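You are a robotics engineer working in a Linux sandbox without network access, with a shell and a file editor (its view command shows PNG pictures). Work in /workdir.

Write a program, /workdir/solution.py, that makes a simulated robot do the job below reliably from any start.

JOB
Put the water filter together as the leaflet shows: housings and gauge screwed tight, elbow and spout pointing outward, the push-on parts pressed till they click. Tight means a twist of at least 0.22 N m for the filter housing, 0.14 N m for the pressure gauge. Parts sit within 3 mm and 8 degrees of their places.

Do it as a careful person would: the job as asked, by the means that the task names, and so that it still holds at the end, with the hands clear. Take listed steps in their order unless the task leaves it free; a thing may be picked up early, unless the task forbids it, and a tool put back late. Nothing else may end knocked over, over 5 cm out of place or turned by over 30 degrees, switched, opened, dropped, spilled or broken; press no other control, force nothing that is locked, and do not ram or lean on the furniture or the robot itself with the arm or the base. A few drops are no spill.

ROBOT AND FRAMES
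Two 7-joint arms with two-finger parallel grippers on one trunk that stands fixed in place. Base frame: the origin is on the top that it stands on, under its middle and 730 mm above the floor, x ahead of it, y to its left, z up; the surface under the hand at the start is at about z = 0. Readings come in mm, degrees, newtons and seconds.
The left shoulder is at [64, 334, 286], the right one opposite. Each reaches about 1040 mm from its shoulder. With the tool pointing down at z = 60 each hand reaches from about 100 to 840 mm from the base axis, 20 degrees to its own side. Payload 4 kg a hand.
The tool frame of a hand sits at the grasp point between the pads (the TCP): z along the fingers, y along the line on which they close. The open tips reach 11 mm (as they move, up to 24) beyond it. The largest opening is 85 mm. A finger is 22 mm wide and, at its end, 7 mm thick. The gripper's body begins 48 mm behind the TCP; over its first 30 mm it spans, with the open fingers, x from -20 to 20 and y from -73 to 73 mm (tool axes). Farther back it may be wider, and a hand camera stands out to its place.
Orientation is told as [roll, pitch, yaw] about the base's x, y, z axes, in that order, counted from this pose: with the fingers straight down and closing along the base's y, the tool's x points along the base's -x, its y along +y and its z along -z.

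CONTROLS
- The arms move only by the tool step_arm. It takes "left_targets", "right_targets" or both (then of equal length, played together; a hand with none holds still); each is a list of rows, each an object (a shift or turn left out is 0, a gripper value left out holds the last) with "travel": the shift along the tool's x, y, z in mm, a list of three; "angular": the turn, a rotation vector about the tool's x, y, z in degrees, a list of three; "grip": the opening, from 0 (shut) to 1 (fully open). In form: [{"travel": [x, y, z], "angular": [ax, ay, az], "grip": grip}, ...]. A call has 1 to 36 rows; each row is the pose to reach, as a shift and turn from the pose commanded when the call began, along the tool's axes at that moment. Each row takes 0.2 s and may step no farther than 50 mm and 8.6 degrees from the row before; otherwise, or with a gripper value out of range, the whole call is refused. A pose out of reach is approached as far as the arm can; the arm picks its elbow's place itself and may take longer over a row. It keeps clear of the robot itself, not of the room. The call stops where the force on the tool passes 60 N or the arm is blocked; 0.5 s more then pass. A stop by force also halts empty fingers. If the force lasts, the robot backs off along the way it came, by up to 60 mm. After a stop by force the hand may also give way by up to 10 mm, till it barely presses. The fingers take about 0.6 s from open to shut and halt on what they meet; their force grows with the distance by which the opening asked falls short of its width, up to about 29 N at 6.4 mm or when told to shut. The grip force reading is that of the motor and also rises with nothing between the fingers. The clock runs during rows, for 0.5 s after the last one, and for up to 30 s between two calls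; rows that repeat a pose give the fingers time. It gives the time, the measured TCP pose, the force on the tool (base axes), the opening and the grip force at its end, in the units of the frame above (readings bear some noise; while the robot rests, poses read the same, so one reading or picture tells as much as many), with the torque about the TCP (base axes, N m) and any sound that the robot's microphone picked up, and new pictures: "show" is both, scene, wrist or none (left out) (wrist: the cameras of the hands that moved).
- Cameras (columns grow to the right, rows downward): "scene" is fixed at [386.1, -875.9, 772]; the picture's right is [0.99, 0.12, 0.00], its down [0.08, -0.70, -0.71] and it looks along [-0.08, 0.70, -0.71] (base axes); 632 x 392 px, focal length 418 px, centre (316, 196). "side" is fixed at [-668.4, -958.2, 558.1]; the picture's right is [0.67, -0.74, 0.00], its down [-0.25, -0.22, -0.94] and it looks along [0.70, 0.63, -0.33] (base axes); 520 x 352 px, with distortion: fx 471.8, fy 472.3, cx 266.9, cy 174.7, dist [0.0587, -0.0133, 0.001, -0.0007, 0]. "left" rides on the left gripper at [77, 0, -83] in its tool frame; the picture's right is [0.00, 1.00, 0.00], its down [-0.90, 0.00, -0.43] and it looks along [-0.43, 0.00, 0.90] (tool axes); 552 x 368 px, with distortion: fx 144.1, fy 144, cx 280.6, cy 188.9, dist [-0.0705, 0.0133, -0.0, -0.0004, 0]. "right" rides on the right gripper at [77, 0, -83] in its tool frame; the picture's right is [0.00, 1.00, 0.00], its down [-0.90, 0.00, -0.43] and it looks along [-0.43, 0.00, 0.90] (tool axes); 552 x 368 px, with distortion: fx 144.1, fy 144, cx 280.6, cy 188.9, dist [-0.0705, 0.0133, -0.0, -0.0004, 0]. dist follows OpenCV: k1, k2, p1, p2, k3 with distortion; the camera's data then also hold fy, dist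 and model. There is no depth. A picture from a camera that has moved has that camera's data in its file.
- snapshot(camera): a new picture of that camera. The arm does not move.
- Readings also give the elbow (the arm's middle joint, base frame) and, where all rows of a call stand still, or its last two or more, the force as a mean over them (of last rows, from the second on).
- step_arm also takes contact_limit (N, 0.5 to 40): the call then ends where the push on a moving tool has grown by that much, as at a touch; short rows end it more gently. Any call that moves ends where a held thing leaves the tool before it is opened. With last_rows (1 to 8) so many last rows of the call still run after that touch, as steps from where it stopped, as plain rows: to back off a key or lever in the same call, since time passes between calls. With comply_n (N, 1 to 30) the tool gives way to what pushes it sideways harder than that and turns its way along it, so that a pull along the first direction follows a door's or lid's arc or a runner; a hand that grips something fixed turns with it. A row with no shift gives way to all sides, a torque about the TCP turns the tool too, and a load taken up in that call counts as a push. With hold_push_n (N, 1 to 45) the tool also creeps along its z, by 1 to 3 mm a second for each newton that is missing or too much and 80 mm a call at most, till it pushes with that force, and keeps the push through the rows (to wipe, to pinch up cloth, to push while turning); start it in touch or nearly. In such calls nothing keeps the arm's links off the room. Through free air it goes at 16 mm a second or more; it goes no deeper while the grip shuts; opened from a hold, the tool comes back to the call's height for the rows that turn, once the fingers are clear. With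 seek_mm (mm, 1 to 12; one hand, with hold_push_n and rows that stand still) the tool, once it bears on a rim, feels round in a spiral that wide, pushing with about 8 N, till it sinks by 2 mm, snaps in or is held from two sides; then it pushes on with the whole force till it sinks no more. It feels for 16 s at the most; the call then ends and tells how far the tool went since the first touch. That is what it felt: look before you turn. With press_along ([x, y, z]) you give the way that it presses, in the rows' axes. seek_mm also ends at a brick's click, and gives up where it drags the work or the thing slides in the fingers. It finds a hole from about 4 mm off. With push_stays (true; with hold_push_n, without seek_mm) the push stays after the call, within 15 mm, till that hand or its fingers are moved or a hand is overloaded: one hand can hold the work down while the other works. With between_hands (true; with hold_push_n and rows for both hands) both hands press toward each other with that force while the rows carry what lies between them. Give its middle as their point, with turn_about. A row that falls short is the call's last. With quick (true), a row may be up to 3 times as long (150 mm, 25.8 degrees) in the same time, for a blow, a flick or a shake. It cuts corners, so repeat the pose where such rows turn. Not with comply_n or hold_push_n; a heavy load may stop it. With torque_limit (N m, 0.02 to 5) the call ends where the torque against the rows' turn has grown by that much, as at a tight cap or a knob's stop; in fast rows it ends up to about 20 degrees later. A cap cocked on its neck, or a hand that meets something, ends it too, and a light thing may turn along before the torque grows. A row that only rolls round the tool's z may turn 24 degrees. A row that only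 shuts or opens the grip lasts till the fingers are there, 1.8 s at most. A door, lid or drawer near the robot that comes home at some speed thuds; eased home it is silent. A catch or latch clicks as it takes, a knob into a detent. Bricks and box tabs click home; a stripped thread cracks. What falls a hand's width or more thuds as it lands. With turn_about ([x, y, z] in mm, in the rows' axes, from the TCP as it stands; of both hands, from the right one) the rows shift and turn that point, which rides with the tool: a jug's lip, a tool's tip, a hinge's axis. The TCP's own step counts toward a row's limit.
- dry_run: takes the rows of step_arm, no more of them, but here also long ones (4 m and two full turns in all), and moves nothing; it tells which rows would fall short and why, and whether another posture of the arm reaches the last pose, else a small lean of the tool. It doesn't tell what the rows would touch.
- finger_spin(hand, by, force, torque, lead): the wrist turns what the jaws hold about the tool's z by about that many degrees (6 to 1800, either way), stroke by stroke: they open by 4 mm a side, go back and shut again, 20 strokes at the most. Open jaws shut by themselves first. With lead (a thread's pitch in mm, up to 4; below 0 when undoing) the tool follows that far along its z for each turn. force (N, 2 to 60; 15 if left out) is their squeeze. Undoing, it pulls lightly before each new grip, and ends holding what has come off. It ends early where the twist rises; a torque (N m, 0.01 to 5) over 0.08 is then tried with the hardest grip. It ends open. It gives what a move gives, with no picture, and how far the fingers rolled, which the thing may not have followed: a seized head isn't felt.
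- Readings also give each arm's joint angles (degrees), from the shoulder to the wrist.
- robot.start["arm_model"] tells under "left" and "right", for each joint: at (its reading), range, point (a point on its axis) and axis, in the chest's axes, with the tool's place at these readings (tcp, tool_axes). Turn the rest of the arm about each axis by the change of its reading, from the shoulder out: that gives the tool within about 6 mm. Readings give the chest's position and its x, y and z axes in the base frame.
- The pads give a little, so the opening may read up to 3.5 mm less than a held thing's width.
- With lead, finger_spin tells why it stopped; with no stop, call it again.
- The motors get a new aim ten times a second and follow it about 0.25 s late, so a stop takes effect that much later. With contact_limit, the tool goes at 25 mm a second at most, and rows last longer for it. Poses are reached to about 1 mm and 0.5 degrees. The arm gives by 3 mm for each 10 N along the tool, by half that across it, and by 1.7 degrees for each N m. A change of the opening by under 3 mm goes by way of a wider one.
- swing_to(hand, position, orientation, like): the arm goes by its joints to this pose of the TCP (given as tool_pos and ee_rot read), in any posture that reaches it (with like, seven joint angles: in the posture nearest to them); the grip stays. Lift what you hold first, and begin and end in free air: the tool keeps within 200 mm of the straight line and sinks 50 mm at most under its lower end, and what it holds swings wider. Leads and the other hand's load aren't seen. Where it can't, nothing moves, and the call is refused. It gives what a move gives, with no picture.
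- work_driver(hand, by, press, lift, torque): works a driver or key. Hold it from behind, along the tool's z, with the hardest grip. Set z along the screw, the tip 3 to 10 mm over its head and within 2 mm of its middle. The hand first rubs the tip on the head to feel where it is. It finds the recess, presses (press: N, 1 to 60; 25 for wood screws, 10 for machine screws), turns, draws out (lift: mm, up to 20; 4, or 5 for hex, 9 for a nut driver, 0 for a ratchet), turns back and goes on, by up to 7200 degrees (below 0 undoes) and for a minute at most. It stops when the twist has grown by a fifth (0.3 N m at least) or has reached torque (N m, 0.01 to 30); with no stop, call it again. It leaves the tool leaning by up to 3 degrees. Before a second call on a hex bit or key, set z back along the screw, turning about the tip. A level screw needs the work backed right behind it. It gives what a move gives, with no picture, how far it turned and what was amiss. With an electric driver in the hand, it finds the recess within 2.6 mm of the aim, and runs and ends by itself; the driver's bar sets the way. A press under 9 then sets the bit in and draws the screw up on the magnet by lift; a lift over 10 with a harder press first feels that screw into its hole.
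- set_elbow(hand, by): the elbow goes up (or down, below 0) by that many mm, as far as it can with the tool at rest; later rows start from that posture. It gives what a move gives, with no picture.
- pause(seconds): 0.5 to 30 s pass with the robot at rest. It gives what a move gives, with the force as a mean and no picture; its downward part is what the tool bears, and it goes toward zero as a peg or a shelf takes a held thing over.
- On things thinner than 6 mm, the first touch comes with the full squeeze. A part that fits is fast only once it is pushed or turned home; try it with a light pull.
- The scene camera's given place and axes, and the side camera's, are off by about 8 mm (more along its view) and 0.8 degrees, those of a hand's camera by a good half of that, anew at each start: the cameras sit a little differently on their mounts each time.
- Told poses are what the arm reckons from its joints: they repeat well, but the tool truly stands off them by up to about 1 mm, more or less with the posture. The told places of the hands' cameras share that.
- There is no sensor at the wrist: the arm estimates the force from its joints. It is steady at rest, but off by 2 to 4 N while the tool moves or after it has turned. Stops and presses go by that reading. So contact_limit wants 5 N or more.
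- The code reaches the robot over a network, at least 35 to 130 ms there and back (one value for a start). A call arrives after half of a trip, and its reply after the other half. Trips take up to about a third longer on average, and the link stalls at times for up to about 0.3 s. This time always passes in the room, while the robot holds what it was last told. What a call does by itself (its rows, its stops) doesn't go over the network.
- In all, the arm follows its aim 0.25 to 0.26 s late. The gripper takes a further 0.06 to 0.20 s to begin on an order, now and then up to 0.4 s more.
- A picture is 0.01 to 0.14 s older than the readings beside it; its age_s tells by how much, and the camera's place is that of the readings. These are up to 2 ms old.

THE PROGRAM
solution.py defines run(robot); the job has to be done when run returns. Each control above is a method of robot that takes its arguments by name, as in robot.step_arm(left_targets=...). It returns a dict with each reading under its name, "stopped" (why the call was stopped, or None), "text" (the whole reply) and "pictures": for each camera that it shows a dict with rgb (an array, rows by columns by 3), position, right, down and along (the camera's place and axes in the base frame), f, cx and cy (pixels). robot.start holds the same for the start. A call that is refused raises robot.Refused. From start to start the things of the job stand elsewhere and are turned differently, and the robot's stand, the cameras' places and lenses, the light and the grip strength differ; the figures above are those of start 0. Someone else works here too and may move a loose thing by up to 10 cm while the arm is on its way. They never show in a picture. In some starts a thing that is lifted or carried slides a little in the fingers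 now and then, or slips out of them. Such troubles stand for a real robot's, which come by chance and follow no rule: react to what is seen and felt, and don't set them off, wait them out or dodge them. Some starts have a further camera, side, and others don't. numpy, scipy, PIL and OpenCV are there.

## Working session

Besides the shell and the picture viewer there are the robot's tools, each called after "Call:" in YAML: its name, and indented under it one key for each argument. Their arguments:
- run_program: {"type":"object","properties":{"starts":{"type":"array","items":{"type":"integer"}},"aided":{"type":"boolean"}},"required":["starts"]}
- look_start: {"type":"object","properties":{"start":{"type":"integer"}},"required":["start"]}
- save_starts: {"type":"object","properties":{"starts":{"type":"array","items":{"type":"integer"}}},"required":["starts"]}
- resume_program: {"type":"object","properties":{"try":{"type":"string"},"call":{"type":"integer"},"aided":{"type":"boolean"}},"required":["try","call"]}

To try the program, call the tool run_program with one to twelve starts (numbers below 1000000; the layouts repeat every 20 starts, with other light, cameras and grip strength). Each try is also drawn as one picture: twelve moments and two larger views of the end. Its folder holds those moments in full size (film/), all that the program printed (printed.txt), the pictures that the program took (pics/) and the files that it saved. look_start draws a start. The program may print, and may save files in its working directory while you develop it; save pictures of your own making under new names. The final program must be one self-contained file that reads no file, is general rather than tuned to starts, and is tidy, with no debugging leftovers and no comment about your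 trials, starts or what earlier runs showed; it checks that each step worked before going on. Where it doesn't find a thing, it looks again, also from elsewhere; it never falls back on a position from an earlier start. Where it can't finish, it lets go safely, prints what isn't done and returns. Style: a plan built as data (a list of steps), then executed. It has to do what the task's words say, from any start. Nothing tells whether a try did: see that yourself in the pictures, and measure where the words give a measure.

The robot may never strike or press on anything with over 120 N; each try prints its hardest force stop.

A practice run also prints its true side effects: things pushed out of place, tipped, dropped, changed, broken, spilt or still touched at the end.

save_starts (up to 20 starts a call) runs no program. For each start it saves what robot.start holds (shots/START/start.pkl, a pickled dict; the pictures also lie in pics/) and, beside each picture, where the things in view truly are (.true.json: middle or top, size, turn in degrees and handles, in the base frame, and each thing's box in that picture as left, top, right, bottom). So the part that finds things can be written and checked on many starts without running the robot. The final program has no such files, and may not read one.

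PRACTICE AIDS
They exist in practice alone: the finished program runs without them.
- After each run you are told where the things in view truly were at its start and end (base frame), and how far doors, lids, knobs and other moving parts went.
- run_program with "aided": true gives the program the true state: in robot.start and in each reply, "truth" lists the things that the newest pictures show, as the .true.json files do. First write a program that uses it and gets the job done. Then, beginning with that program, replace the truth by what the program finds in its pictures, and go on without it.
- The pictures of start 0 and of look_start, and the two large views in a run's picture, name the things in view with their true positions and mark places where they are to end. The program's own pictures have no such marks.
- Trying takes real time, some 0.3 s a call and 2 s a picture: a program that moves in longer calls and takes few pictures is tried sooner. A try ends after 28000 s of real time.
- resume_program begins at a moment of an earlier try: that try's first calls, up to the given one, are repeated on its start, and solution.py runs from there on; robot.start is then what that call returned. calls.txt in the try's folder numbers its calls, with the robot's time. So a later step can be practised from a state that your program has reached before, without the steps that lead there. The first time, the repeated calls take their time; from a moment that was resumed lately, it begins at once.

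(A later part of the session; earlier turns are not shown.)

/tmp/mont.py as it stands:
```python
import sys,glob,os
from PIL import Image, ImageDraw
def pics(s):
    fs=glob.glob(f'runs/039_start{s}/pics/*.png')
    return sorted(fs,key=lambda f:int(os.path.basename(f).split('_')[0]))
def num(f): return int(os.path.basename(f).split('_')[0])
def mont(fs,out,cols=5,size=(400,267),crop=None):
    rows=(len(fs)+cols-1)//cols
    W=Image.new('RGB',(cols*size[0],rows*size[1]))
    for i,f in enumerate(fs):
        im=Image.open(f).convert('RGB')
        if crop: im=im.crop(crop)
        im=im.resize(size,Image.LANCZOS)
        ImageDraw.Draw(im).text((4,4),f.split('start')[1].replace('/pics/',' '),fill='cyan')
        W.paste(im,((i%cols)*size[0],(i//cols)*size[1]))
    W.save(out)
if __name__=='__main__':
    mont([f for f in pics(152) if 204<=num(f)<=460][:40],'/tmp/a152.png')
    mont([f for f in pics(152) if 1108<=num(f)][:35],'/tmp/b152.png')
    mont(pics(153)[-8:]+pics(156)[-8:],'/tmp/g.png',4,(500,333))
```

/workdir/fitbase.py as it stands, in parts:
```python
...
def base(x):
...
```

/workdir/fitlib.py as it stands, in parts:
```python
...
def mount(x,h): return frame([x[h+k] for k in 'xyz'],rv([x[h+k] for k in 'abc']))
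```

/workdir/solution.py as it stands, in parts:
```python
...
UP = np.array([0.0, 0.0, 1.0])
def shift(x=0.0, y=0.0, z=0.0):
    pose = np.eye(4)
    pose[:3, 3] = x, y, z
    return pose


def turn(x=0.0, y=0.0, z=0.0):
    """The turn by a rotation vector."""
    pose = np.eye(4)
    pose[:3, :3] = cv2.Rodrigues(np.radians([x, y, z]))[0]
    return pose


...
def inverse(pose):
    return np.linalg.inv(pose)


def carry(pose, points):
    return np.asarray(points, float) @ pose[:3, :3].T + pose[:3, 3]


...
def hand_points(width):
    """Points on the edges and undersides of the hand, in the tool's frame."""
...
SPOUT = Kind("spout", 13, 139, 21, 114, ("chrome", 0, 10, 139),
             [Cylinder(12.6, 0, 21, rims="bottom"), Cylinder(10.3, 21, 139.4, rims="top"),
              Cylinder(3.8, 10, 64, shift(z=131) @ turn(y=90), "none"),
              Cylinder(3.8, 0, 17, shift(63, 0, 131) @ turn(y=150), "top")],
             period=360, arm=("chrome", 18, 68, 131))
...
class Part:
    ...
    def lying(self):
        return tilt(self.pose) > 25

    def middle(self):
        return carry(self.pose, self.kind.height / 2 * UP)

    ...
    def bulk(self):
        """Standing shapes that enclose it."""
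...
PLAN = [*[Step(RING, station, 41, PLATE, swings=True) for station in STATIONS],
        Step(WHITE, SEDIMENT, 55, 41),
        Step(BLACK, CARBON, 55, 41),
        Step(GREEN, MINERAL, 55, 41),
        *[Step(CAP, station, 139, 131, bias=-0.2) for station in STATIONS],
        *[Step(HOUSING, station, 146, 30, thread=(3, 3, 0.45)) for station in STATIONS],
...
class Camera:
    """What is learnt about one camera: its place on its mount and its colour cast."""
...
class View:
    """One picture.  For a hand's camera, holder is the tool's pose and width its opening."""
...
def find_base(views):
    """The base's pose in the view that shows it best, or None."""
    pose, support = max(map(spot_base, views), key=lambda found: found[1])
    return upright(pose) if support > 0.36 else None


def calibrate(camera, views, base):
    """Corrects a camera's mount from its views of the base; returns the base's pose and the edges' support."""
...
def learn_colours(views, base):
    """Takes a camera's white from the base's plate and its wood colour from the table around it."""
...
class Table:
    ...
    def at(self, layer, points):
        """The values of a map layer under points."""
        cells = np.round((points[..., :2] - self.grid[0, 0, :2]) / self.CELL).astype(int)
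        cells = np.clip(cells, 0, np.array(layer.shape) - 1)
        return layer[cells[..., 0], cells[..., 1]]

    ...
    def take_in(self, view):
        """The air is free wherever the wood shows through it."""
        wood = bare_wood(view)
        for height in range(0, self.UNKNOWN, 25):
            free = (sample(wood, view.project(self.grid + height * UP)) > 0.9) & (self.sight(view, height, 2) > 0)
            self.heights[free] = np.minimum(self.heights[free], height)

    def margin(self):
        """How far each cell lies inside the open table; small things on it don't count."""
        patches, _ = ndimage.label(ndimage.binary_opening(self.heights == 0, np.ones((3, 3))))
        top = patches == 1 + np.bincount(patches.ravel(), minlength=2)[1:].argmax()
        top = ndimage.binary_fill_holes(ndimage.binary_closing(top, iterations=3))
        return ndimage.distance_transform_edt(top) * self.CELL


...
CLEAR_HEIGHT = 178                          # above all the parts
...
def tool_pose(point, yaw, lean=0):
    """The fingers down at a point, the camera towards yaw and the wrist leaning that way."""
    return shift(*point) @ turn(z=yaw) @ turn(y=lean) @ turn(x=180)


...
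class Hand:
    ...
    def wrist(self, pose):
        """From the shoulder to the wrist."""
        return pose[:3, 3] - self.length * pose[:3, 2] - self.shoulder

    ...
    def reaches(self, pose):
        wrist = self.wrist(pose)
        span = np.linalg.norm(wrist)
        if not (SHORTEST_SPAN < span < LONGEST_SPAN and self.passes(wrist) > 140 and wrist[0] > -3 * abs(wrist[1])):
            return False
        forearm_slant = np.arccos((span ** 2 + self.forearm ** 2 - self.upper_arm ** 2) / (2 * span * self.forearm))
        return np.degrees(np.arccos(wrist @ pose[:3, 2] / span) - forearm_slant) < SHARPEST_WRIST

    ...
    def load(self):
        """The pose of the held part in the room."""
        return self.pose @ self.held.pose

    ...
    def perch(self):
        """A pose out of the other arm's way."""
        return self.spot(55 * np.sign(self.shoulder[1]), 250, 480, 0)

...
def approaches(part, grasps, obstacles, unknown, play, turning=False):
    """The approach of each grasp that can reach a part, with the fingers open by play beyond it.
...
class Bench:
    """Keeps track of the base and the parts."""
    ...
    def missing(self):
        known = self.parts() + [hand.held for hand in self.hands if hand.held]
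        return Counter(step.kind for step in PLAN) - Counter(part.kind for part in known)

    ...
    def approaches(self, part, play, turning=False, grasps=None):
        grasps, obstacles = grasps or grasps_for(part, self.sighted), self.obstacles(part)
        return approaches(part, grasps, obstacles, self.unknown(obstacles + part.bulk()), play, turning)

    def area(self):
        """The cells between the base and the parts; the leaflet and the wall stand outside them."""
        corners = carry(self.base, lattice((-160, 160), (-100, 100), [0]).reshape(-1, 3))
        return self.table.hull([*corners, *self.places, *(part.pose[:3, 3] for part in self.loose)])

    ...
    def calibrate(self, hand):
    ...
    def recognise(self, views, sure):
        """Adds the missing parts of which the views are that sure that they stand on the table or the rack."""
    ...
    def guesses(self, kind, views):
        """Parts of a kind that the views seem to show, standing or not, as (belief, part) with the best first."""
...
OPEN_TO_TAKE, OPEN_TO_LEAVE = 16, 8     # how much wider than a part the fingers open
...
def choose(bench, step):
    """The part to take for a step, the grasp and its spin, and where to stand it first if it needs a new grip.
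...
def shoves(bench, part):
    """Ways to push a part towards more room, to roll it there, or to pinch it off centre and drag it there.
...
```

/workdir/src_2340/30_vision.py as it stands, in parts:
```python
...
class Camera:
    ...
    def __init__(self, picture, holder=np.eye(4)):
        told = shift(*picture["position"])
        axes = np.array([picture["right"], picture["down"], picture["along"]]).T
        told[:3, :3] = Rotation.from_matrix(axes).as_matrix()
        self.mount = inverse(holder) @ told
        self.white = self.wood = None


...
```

View /tmp/c152.png

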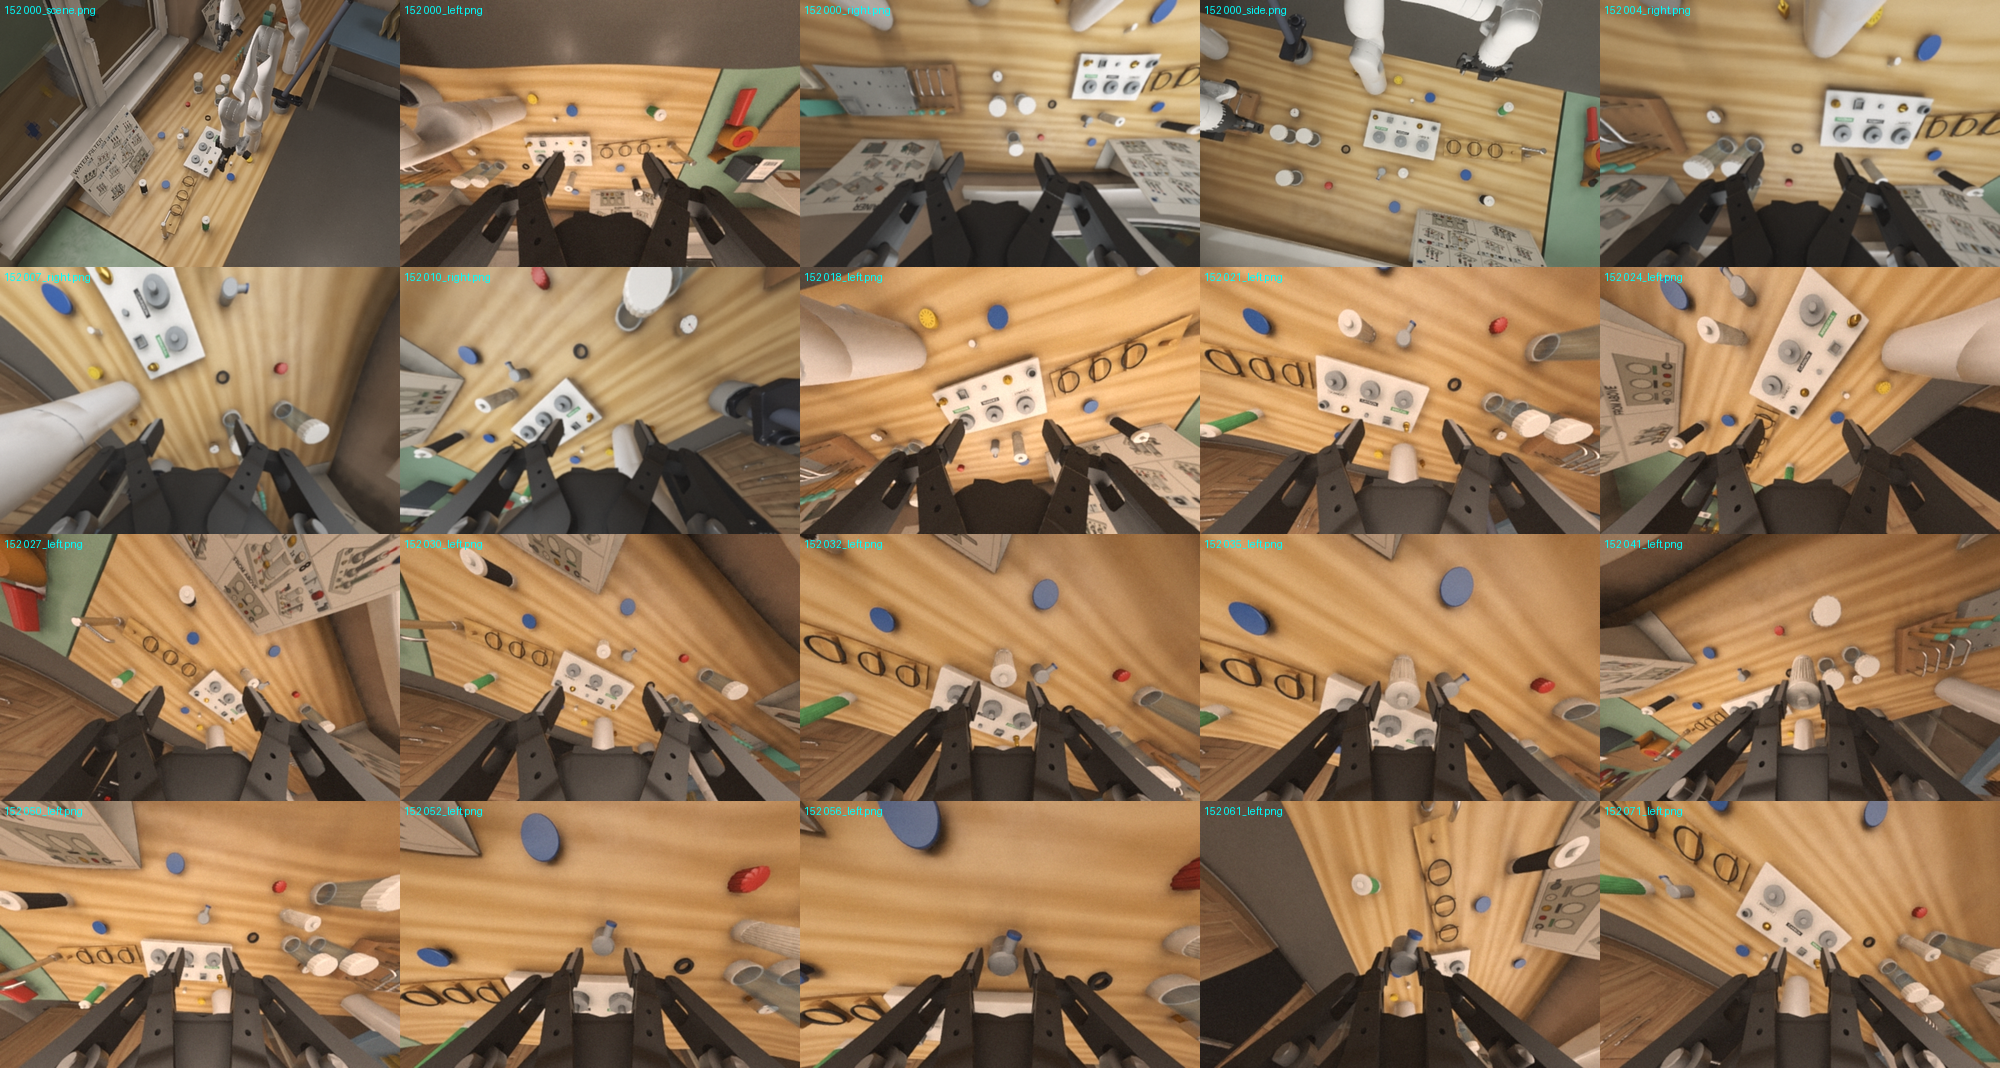

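Call:
save_starts:
  starts: [152]

```text
shots/152: start.pkl, pics/000_scene.true.json, pics/000_right.true.json, pics/000_left.true.json, pics/000_side.true.json
```

```bash
cd /workdir; cat > /tmp/off152.py <<'EOF'
import sys,json,pickle,time; sys.path.insert(0,'/tmp'); sys.path.insert(0,'/workdir')
from mont import pics,num
from PIL import Image
import numpy as np
from solution import *
class R:
    class Refused(Exception): pass
    start=pickle.load(open('shots/152/start.pkl','rb'))
b=Bench(R)
told={h.side:h.camera.mount.copy() for h in b.hands}
H={h.side:h for h in b.hands}
def V(n,side='left',w=85):
    f=f'runs/039_start152/pics/{n:03d}_{side}'
    p=json.load(open(f+'.json')); p['rgb']=np.asarray(Image.open(f+'.png').convert('RGB'))
    holder=Camera(p).mount@inverse(told[side])
    return View(p,H[side].camera,holder,w)
views=[V(0),V(0,'right')]
b.base=find_base(views)
for side,ns in (('right',(4,7,10)),('left',(18,21,24))):
    vs=[V(n,side) for n in ns]
    b.base,s=calibrate(H[side].camera,vs,b.base); b.sighted.append(H[side]); learn_colours(vs,b.base); views+=vs
views.append(V(27))
for v in views: b.table.take_in(v)
b.recognise(views,0.33)
print(b.missing())
for p in b.loose: print(p.kind.name,p.pose[:3,3].round())
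b.places=[p.pose[:3,3] for p in b.loose]
for n in (30,50,83,108,135,161,185,209,240,273,306,344,450,473): b.table.take_in(V(n,w=55))
b.base=shift(365,481)@turn(z=-92); b.loose=[]; b.done=list(PLAN[:-1])
H['right'].pose=H['right'].perch(); H['left'].width=39
vs=[]
for n in (1112,1114,1116,1119,1121):
    vs.append(V(n,w=39)); b.table.take_in(vs[-1])
    g=b.guesses(SPOUT,vs)
    print(n,[(round(x,2),p.middle().round().tolist(),p.lying()) for x,p in g[:3]])
H['left'].pose=vs[-1].holder
pickle.dump((b.base,b.places,b.rack,b.table.heights,g[0][1].pose,{s:(h.camera.mount,h.camera.white,h.camera.wood) for s,h in H.items()}),open('/tmp/s152.pkl','wb'))
part=g[0][1]
print('area',b.table.at(b.area(),part.middle()),'margin',b.table.at(b.table.margin(),part.middle()))
obstacles, place = b.obstacles(part) + part.bulk(), part.middle()
unknown=b.unknown(obstacles,220)
line=np.linspace(b.base[:3,3],place,60)+200*UP
print('line unknown',unknown(line).astype(int))
hand=H['left']
for yaw,height in product(range(0,360,30),(75,120,190)):
    pose = tool_pose(place + height * UP, yaw) @ shift(-35)
    high = shift(z=max(CLEAR_HEIGHT + 25 - pose[2, 3], 0)) @ pose
    points = carry(pose, hand_points(round(hand.width)))
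    print(yaw,height,hand.reaches(pose),hand.reaches(high),round(np.linalg.norm(hand.wrist(high))),unknown(points+200*UP).any(),round(40*unknown(points-60*UP).mean(),1))
b.loose=[part]
src=b.approaches(part,OPEN_TO_TAKE)
print({(g.hand.side,g.lean,round(g.twist),g.level):round(a.cost,1) for g,a in src.items()})
print(choose(b,PLAN[-1])[1:])
print(len(list(shoves(b,part))))
EOF
time python /tmp/off152.py
```

```text
Counter({Kind(name='filter housing', radius=28, height=124, width=56, grip=104, face=('white', 0, 27, 124), shapes=[<solution.Cylinder object at 0x7f42654aea50>, <solution.Cylinder object at 0x7f42654aeb50>, <solution.Cylinder object at 0x7f42654aebd0>], flank=None, period=0, arm=None): 1})
filter housing [497. 121.   0.]
filter housing [346.  60.   0.]
centering cap [ 71. 560.   0.]
centering cap [346. 756.   0.]
centering cap [523. 516.   0.]
green cartridge [ 66. 851.   0.]
black cartridge [423. 837.   0.]
white cartridge [393. 521.   0.]
sealing ring [249. 690.  17.]
sealing ring [230. 849.  17.]
sealing ring [239. 770.  17.]
month marker [ 25. 419.   0.]
valve knob [498. 252.   0.]
pressure gauge [250.  56.   0.]
inlet elbow [405. 440.   0.]
spout collar [348. 280.   0.]
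spout [214. 975.   0.]
inlet screen [101. 492.   0.]
valve [ 31. 246.   0.]
1112 [(np.float64(0.16), [276.0, 720.0, 11.0], np.True_), (np.float64(0.14), [275.0, 729.0, 12.0], np.True_), (np.float64(0.14), [305.0, 637.0, 69.0], np.False_)]
1114 [(np.float64(0.1), [274.0, 713.0, 11.0], np.True_), (np.float64(0.1), [305.0, 637.0, 69.0], np.False_), (np.float64(0.1), [275.0, 729.0, 12.0], np.True_)]
1116 [(np.float64(0.2), [310.0, 863.0, 70.0], np.False_), (np.float64(0.18), [286.0, 949.0, 12.0], np.True_), (np.float64(0.14), [284.0, 947.0, 11.0], np.True_)]
1119 [(np.float64(0.2), [310.0, 863.0, 70.0], np.False_), (np.float64(0.18), [286.0, 949.0, 12.0], np.True_), (np.float64(0.14), [283.0, 947.0, 11.0], np.True_)]
1121 [(np.float64(0.38), [282.0, 948.0, 12.0], np.True_), (np.float64(0.24), [326.0, 921.0, 70.0], np.False_), (np.float64(0.17), [282.0, 948.0, 12.0], np.True_)]
area False margin 140.0
line unknown [0 0 0 0 0 0 0 0 0 0 0 0 0 0 0 0 0 0 0 0 0 0 0 0 0 0 0 0 0 0 0 0 0 0 0 0 0
 0 0 0 0 0 0 0 0 0 0 0 0 0 0 0 0 0 0 0 0 0 0 0]
0 75 True True 684 False 0.0
0 120 True True 684 False 0.0
0 190 True True 684 False 0.0
30 75 True True 670 False 0.0
30 120 True True 670 False 0.0
30 190 True True 670 False 0.0
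60 75 True True 662 False 0.0
60 120 True True 662 False 0.0
60 190 True True 662 False 0.0
90 75 True True 664 False 0.0
90 120 True True 664 False 0.0
90 190 True True 664 False 0.0
120 75 True True 674 False 0.0
120 120 True True 674 False 0.0
120 190 True True 674 False 0.0
150 75 True True 690 False 0.0
150 120 True True 690 False 0.0
150 190 True True 690 False 0.0
180 75 True True 707 False 0.0
180 120 True True 707 False 0.0
180 190 True True 707 False 0.0
210 75 True False 721 False 0.0
210 120 True False 721 False 0.0
210 190 False False 721 False 0.0
240 75 True False 728 False 0.0
240 120 True False 728 False 0.0
240 190 False False 728 False 0.0
270 75 True False 726 False 0.0
270 120 True False 726 False 0.0
270 190 False False 726 False 0.0
300 75 True False 717 False 0.0
300 120 True False 717 False 0.0
300 190 False False 717 False 0.0
330 75 True True 702 False 0.0
330 120 True True 702 False 0.0
330 190 True True 702 False 0.0
{('left', -55, 84, 0.53): np.float64(8.9), ('left', -65, 84, 0.53): np.float64(5.4), ('left', -78, 84, 0.53): np.float64(2.6), ('left', 46, -96, 0.53): np.float64(16.0), ('left', 60, -96, 0.53): np.float64(7.0), ('left', 78, -96, 0.53): np.float64(2.5)}
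(Grasp(hand=<solution.Hand object at 0x7f427cde63c0>, lean=-55, twist=np.float64(83.99999999999999), level=0.53), np.int64(0), array([[ 5.00000000e-01,  8.66025404e-01,  0.00000000e+00,
         3.90000000e+02],
       [-8.66025404e-01,  5.00000000e-01,  0.00000000e+00,
         8.20000000e+02],
       [ 0.00000000e+00,  0.00000000e+00,  1.00000000e+00,
         0.00000000e+00],
       [ 0.00000000e+00,  0.00000000e+00,  0.00000000e+00,
         1.00000000e+00]]))
304
real	2m42.942s
user	2m43.572s
sys	0m1.838s
```

```bash
cd /workdir; grep -n "thread" src/20_parts.py; cat > /tmp/wide.py <<'EOF'
import sys,json; sys.path.insert(0,'/tmp')
from mont import *
import numpy as np
# episodes: three successive views at about the same height from clearly different bearings (a close search), or a level tool
sel=[]
for s in (150,151,153,154,155,156,157,158,159,160,165):
    fs=[f for f in pics(s) if num(f)>0]
    J=[json.load(open(f[:-4]+'.json')) for f in fs]
    z=[j['position'][2] for j in J]; a=[np.degrees(np.arctan2(j['right'][1],j['right'][0])) for j in J]
    d=lambda x,y: abs((x-y+180)%360-180)
    ep=[i for i in range(6,len(fs)-1) if z[i]<300 and z[i+1]<300 and d(a[i],a[i+1])>70 and num(fs[i+1])-num(fs[i])<=6 and np.linalg.norm(np.subtract(J[i]['position'],J[i+1]['position']))<140 and z[i+1]<z[i]+50 and abs(J[i]['along'][2]+.902)<.01]
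    lv=[num(fs[i]) for i in range(len(fs)) if J[i]['down'][2]<-0.5 or J[i]['along'][2]>-0.35]
    print(s,len(fs),'search',[num(fs[i]) for i in ep],'level',lv)
EOF
python /tmp/wide.py
python - <<'EOF'
import sys; sys.path.insert(0,'/tmp')
from mont import *
import os; os.chdir('/workdir')
for s in (150,151,153,154,155,156,157,158,159,160,165):
    mont([f for f in pics(s) if num(f)>24],f'/tmp/all{s}.png',13,(150,135),(176,70,386,259))
EOF
```

```text
112:    thread: tuple = None    # pitch, turns, and the twist in N m at which to stop
123:        *[Step(HOUSING, station, 146, 30, thread=(3, 3, 0.45)) for station in STATIONS],
127:        Step(GAUGE, PRESSURE, 40, 29, bias=-0.3, thread=(1.5, 4, 0.3)),
150 159 search [534, 538, 566, 570, 603, 607] level [559, 563, 623]
151 129 search [] level []
153 134 search [568, 572, 576] level []
154 128 search [] level []
155 142 search [] level []
156 131 search [707, 711] level []
157 144 search [70, 74] level []
158 138 search [] level []
159 149 search [1037, 1041, 1058, 1062] level [1082]
160 133 search [] level []
165 147 search [73, 78, 887, 891] level [913]
```

View /tmp/all150.png

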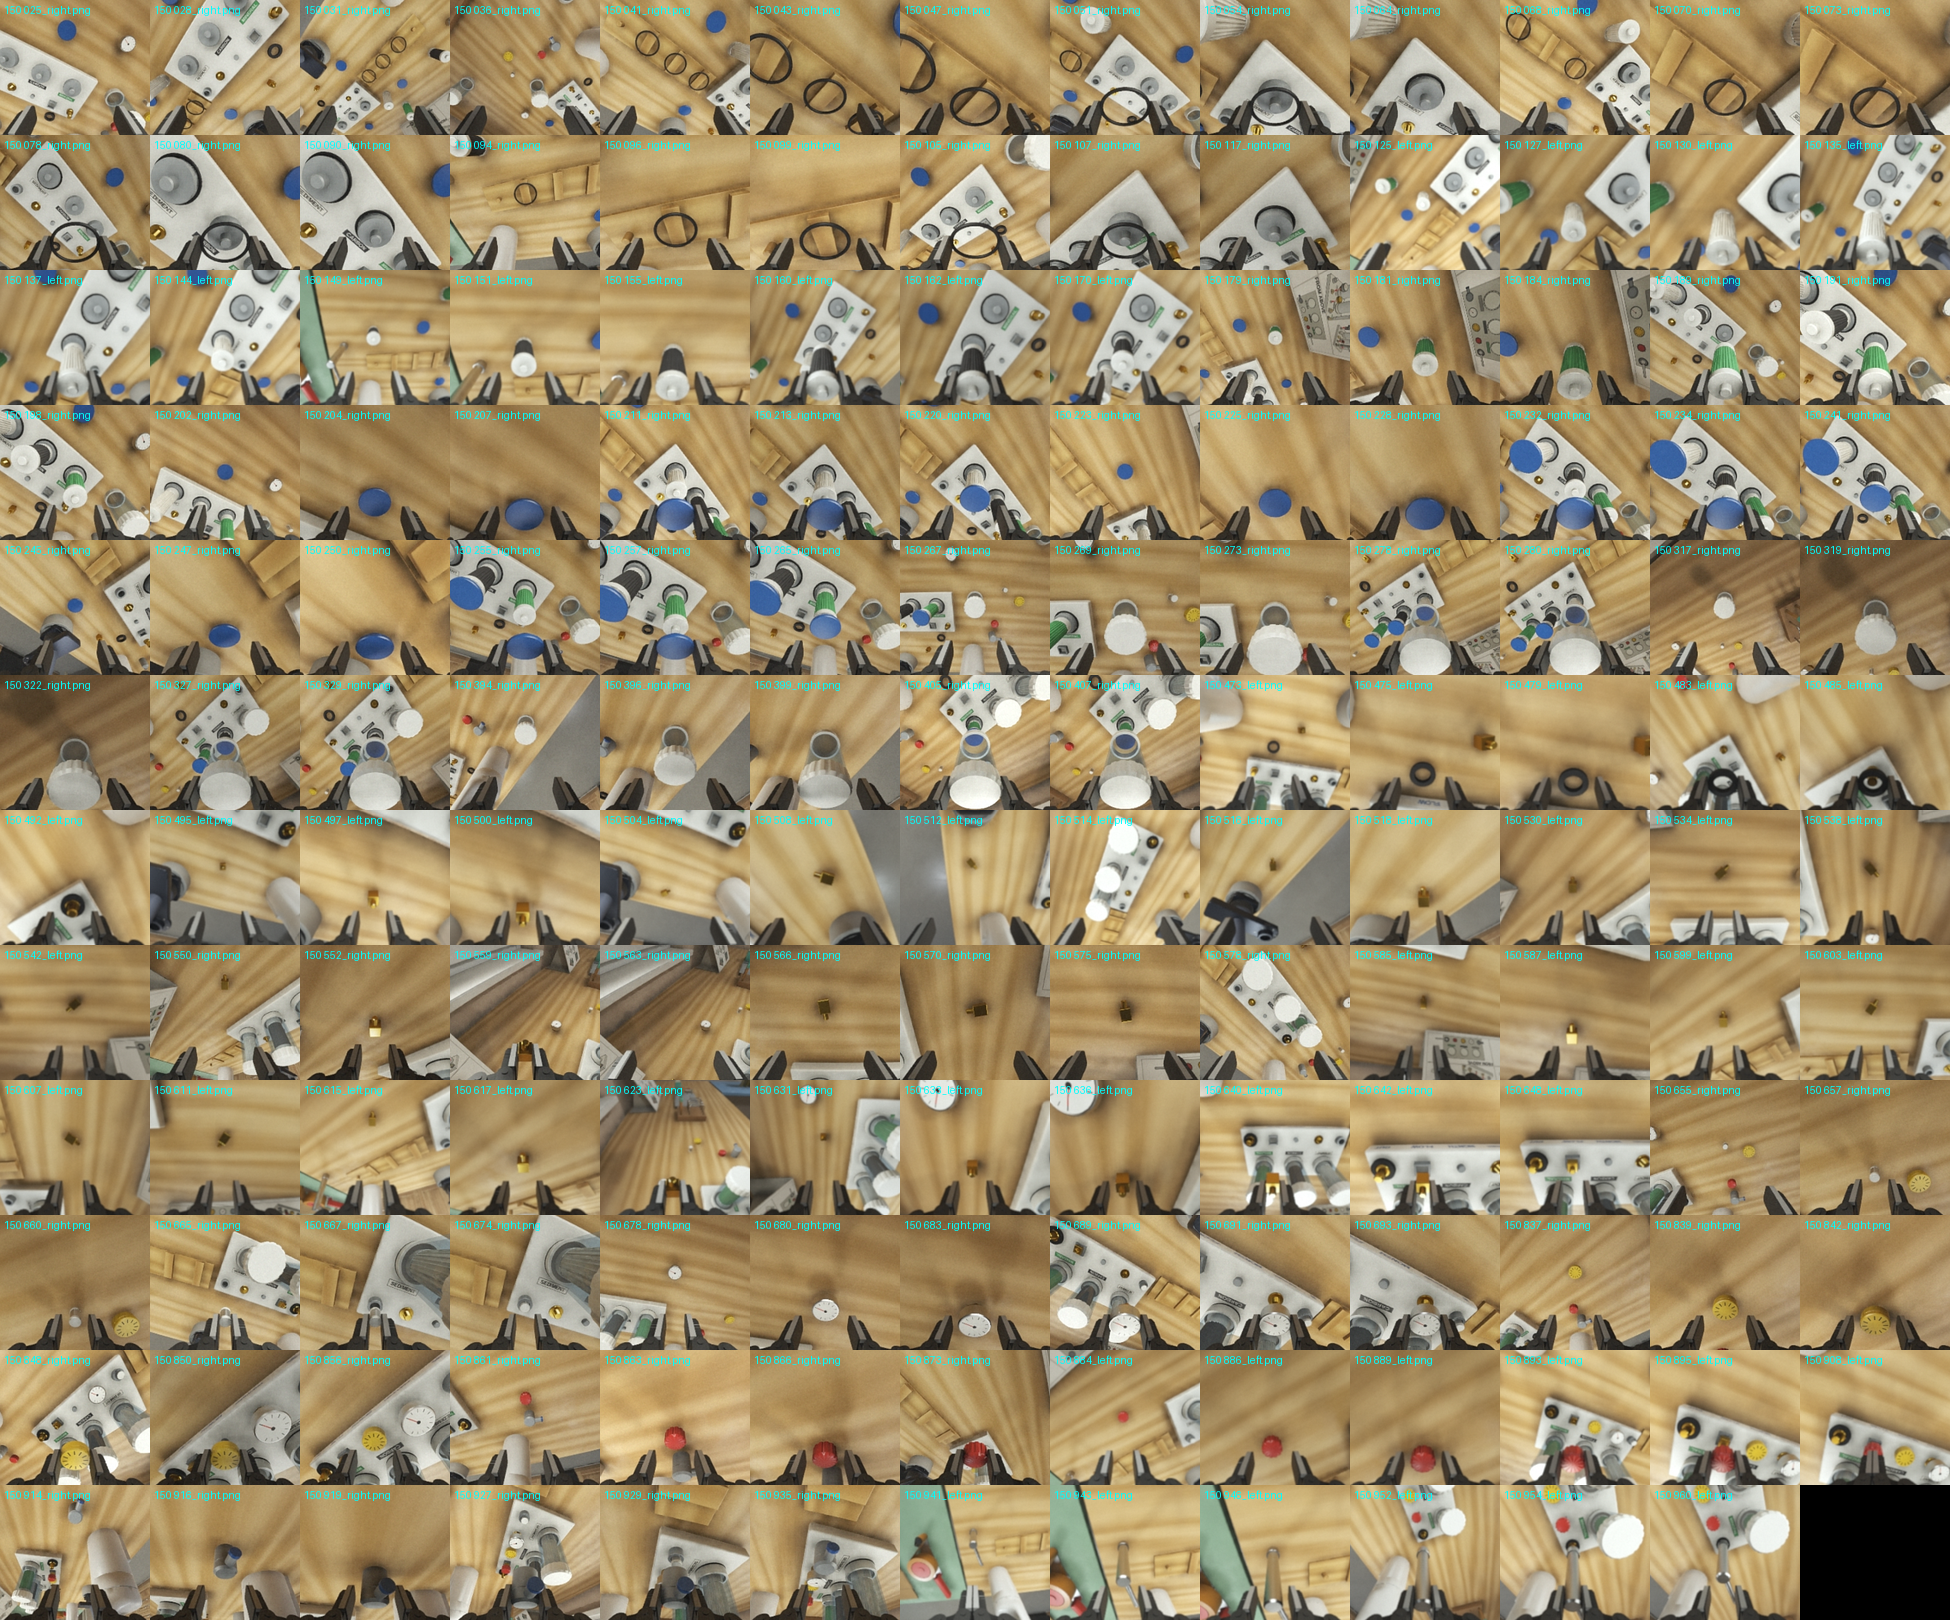

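```bash
cd /workdir; python - <<'EOF'
import sys; sys.path.insert(0,'/tmp')
from mont import *
fs=[]
for s,n in ((153,568),(156,707),(157,70),(159,1037),(159,1058),(165,73),(165,887)):
    P=pics(s); i=[num(f) for f in P].index(n)
    fs+=P[i-5:i+3]
mont(fs,'/tmp/ep.png',8,(248,210),(136,40,426,286))
EOF
```

```text
(no output)
```

View /tmp/ep.png

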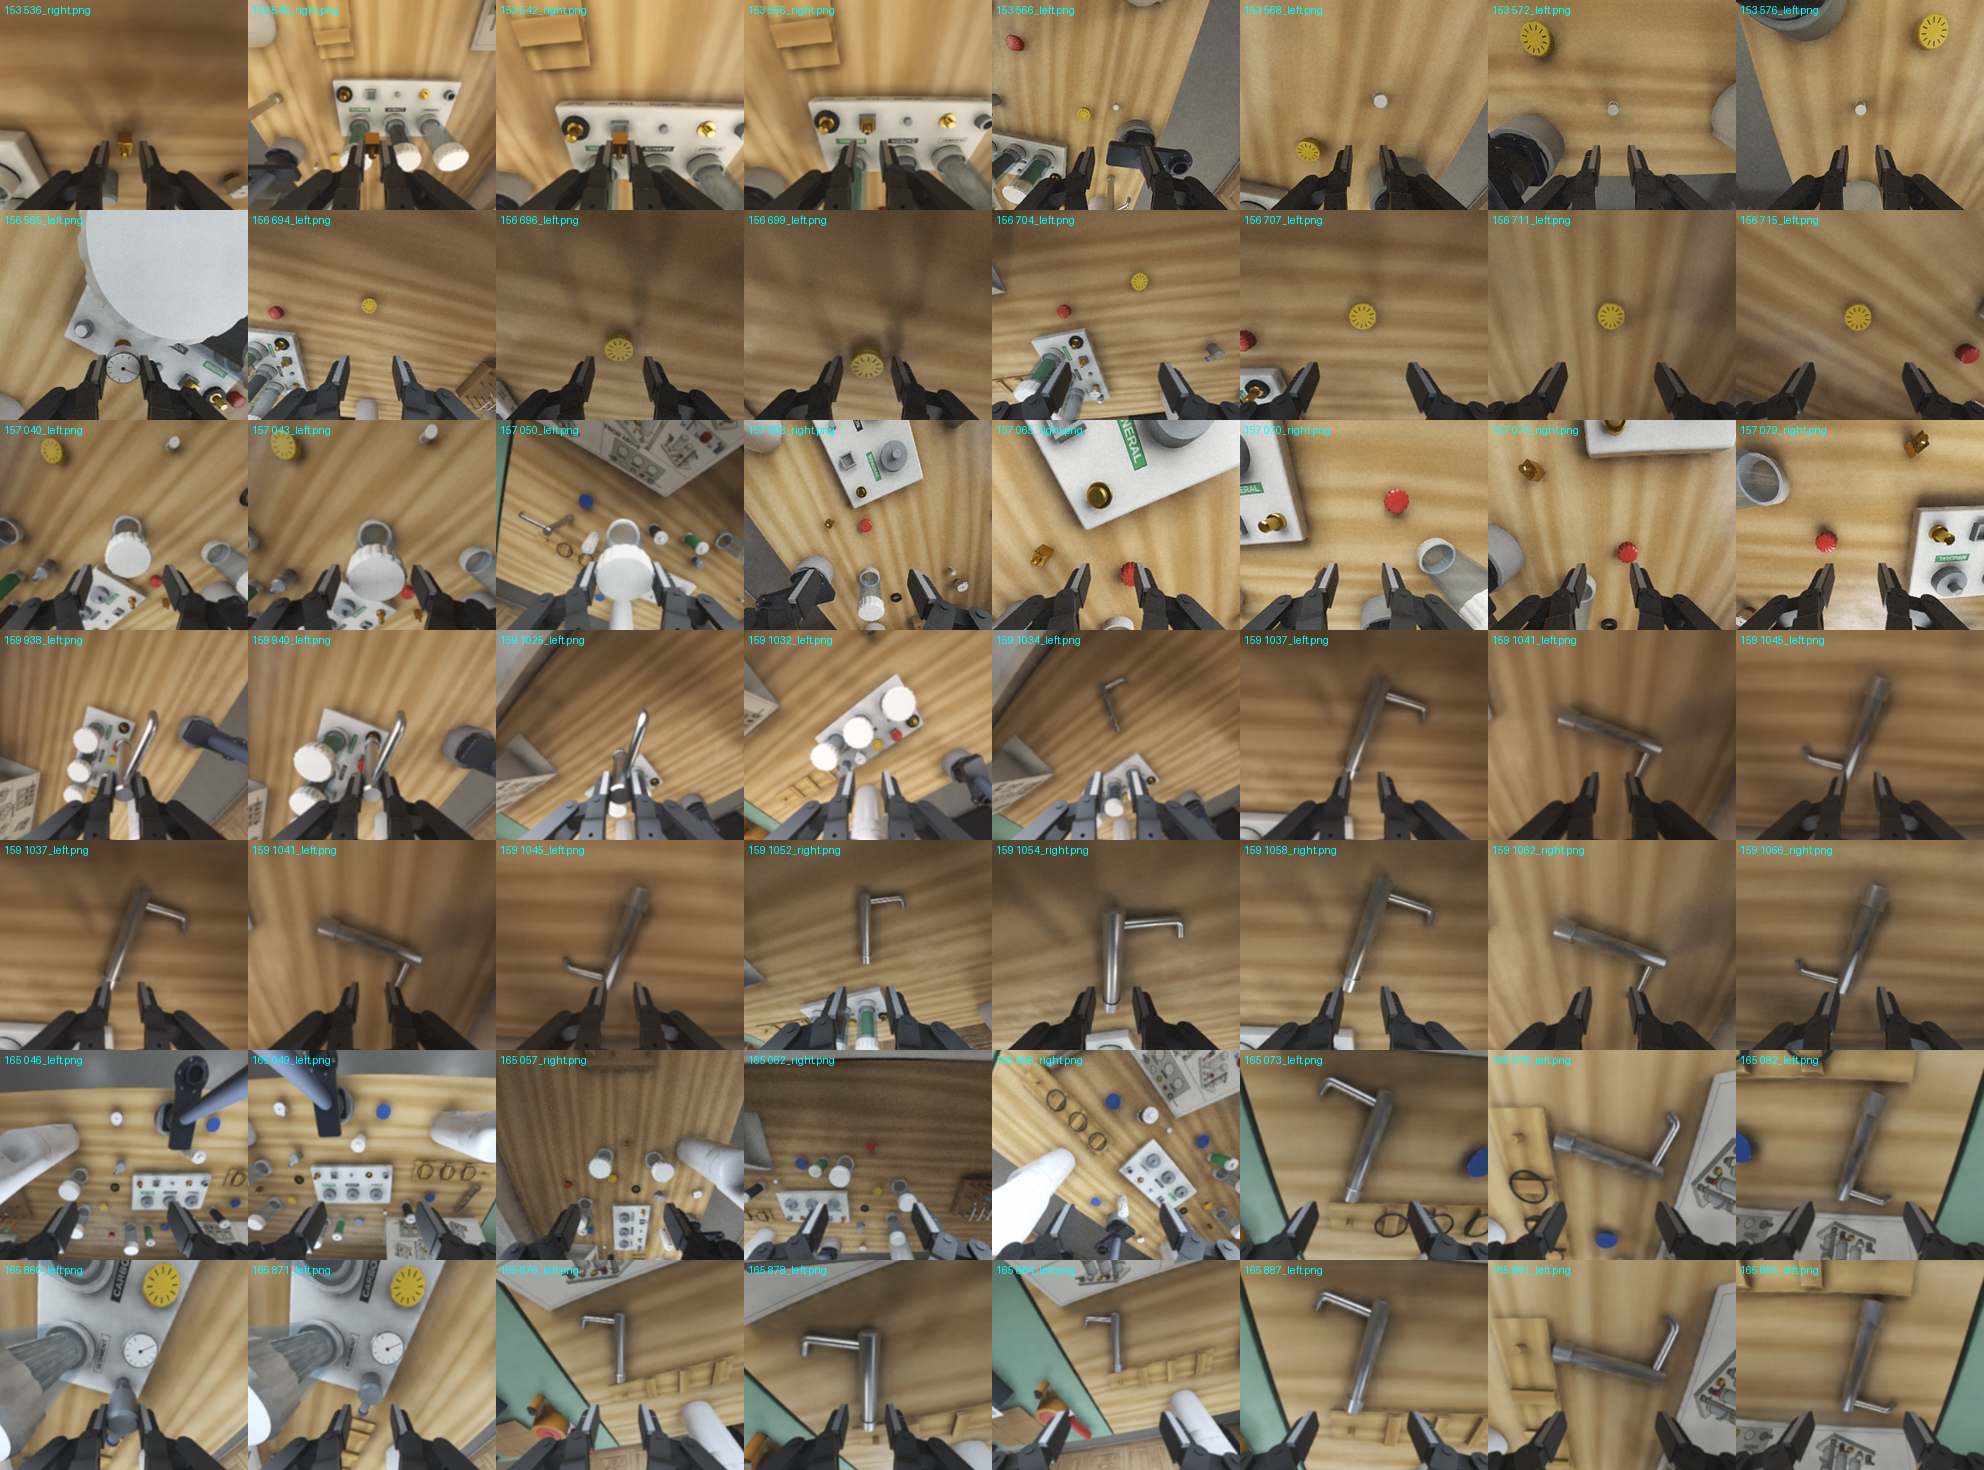

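```bash
cd /workdir; python - <<'EOF'
import sys,json; sys.path.insert(0,'/tmp')
from mont import *
for s in (150,151,153,154,155,156,157,158,159,160,165):
    print(s,'stock-taking views:',[num(f) for f in pics(s) if num(f)>45 and 361<json.load(open(f[:-4]+'.json'))['position'][2]<365.5])
EOF
cmp solution.py solution_039.py && echo same; ls runs/039_start150; ls -l --time-style=full-iso solution.py; grep -nE "print\(|open\(|pickle|truth|^import|^from" solution.py; grep -niE "trial|start [0-9]|earlier run" solution.py | head
```

```text
150 stock-taking views: [514, 578]
151 stock-taking views: []
153 stock-taking views: []
154 stock-taking views: []
155 stock-taking views: []
156 stock-taking views: [391, 719]
157 stock-taking views: []
158 stock-taking views: []
159 stock-taking views: [1032]
160 stock-taking views: []
165 stock-taking views: [458, 468, 899]
same
calls.txt
film
film.png
pics
printed.txt
solution.py
-rw-r--r-- 1 agent agent 110923 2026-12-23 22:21:40.616226027 +0000 solution.py
6:import re
7:from collections import Counter
8:from contextlib import suppress
9:from copy import copy
10:from dataclasses import dataclass
11:from functools import lru_cache
12:from itertools import combinations, product
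14:import cv2
15:import numpy as np
16:from scipy import ndimage, optimize
17:from scipy.spatial.transform import Rotation
342:    def footprint(self):
1449:        taken = FIXTURES + [shape for part in self.parts() for shape in part.footprint()
1974:                print(f"Not done: the part under the {step.kind.name} has unlatched.")
2211:            if min(clearance(plates, shape.place[None, :3, 3]) - shape.radius for shape in part.footprint()) < 18]
2315:        print(f"Stopped: {trouble}. Not done:", ", ".join(step.kind.name for step in bench.to_do()))
1790:    def trial(slide, spread=(1, 0.5, 0.1, 0, 0.1, 3 * bool(kind.arm)), reaches=(3, 2, 2)):
1798:        _, hand.held.pose = trial(0, (4, 0.5, 4, 0, 4, 0), (9, 7, 5, 4, 3, 2, 2))
1800:        _, hand.held.pose = trial(0)
1802:        _, hand.held.pose = max(map(trial, (0, 3, 5, 7, 9, 11)), key=lambda found: found[0])
2193:    trial = copy(bench)
2195:        step, trial.base, trial.loose, trial.done = PLAN[index], shift(*offset) @ base, [], PLAN[:index]
2196:        part, turning = Part(step.kind, step.pose(trial.base)), bool(step.thread)
2197:        if not any(approaches(part, [grasp], trial.obstacles(part), np.zeros_like, opening(step.kind, turning), turning)
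```

```bash
cd /workdir; cmp solution.py runs/039_start150/solution.py && echo "identical to the tested file"; python - <<'EOF'
import sys; sys.path.insert(0,'/tmp')
from mont import *
fs=[]
for s,n in ((156,391),(165,458),(165,468)):
    P=pics(s); i=[num(f) for f in P].index(n)
    fs+=P[i-3:i+3]
mont(fs,'/tmp/ep2.png',6,(330,220))
EOF
```

```text
identical to the tested file
```

View /tmp/ep2.png

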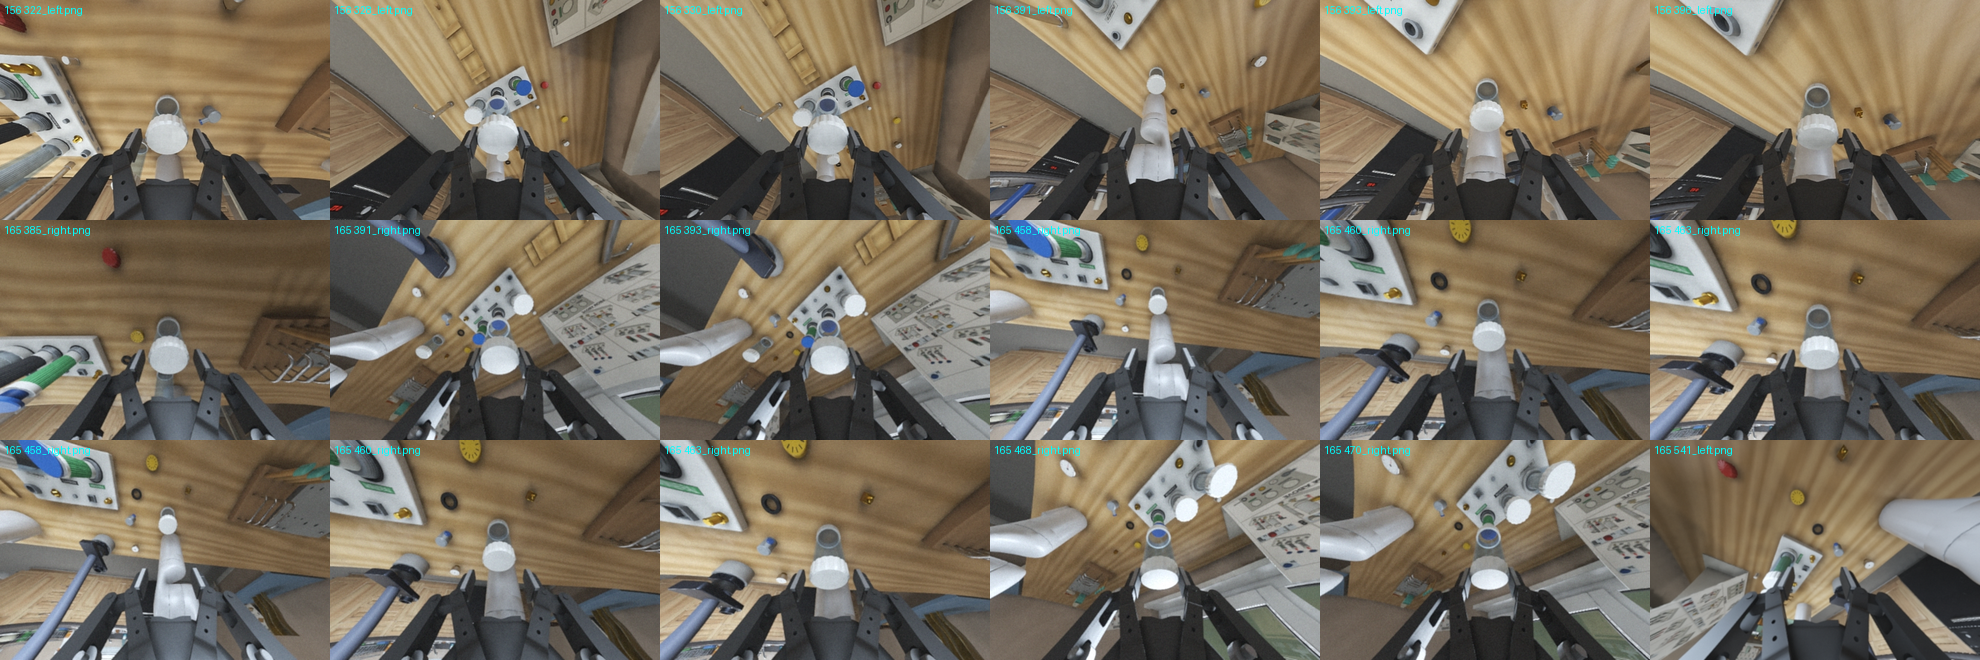

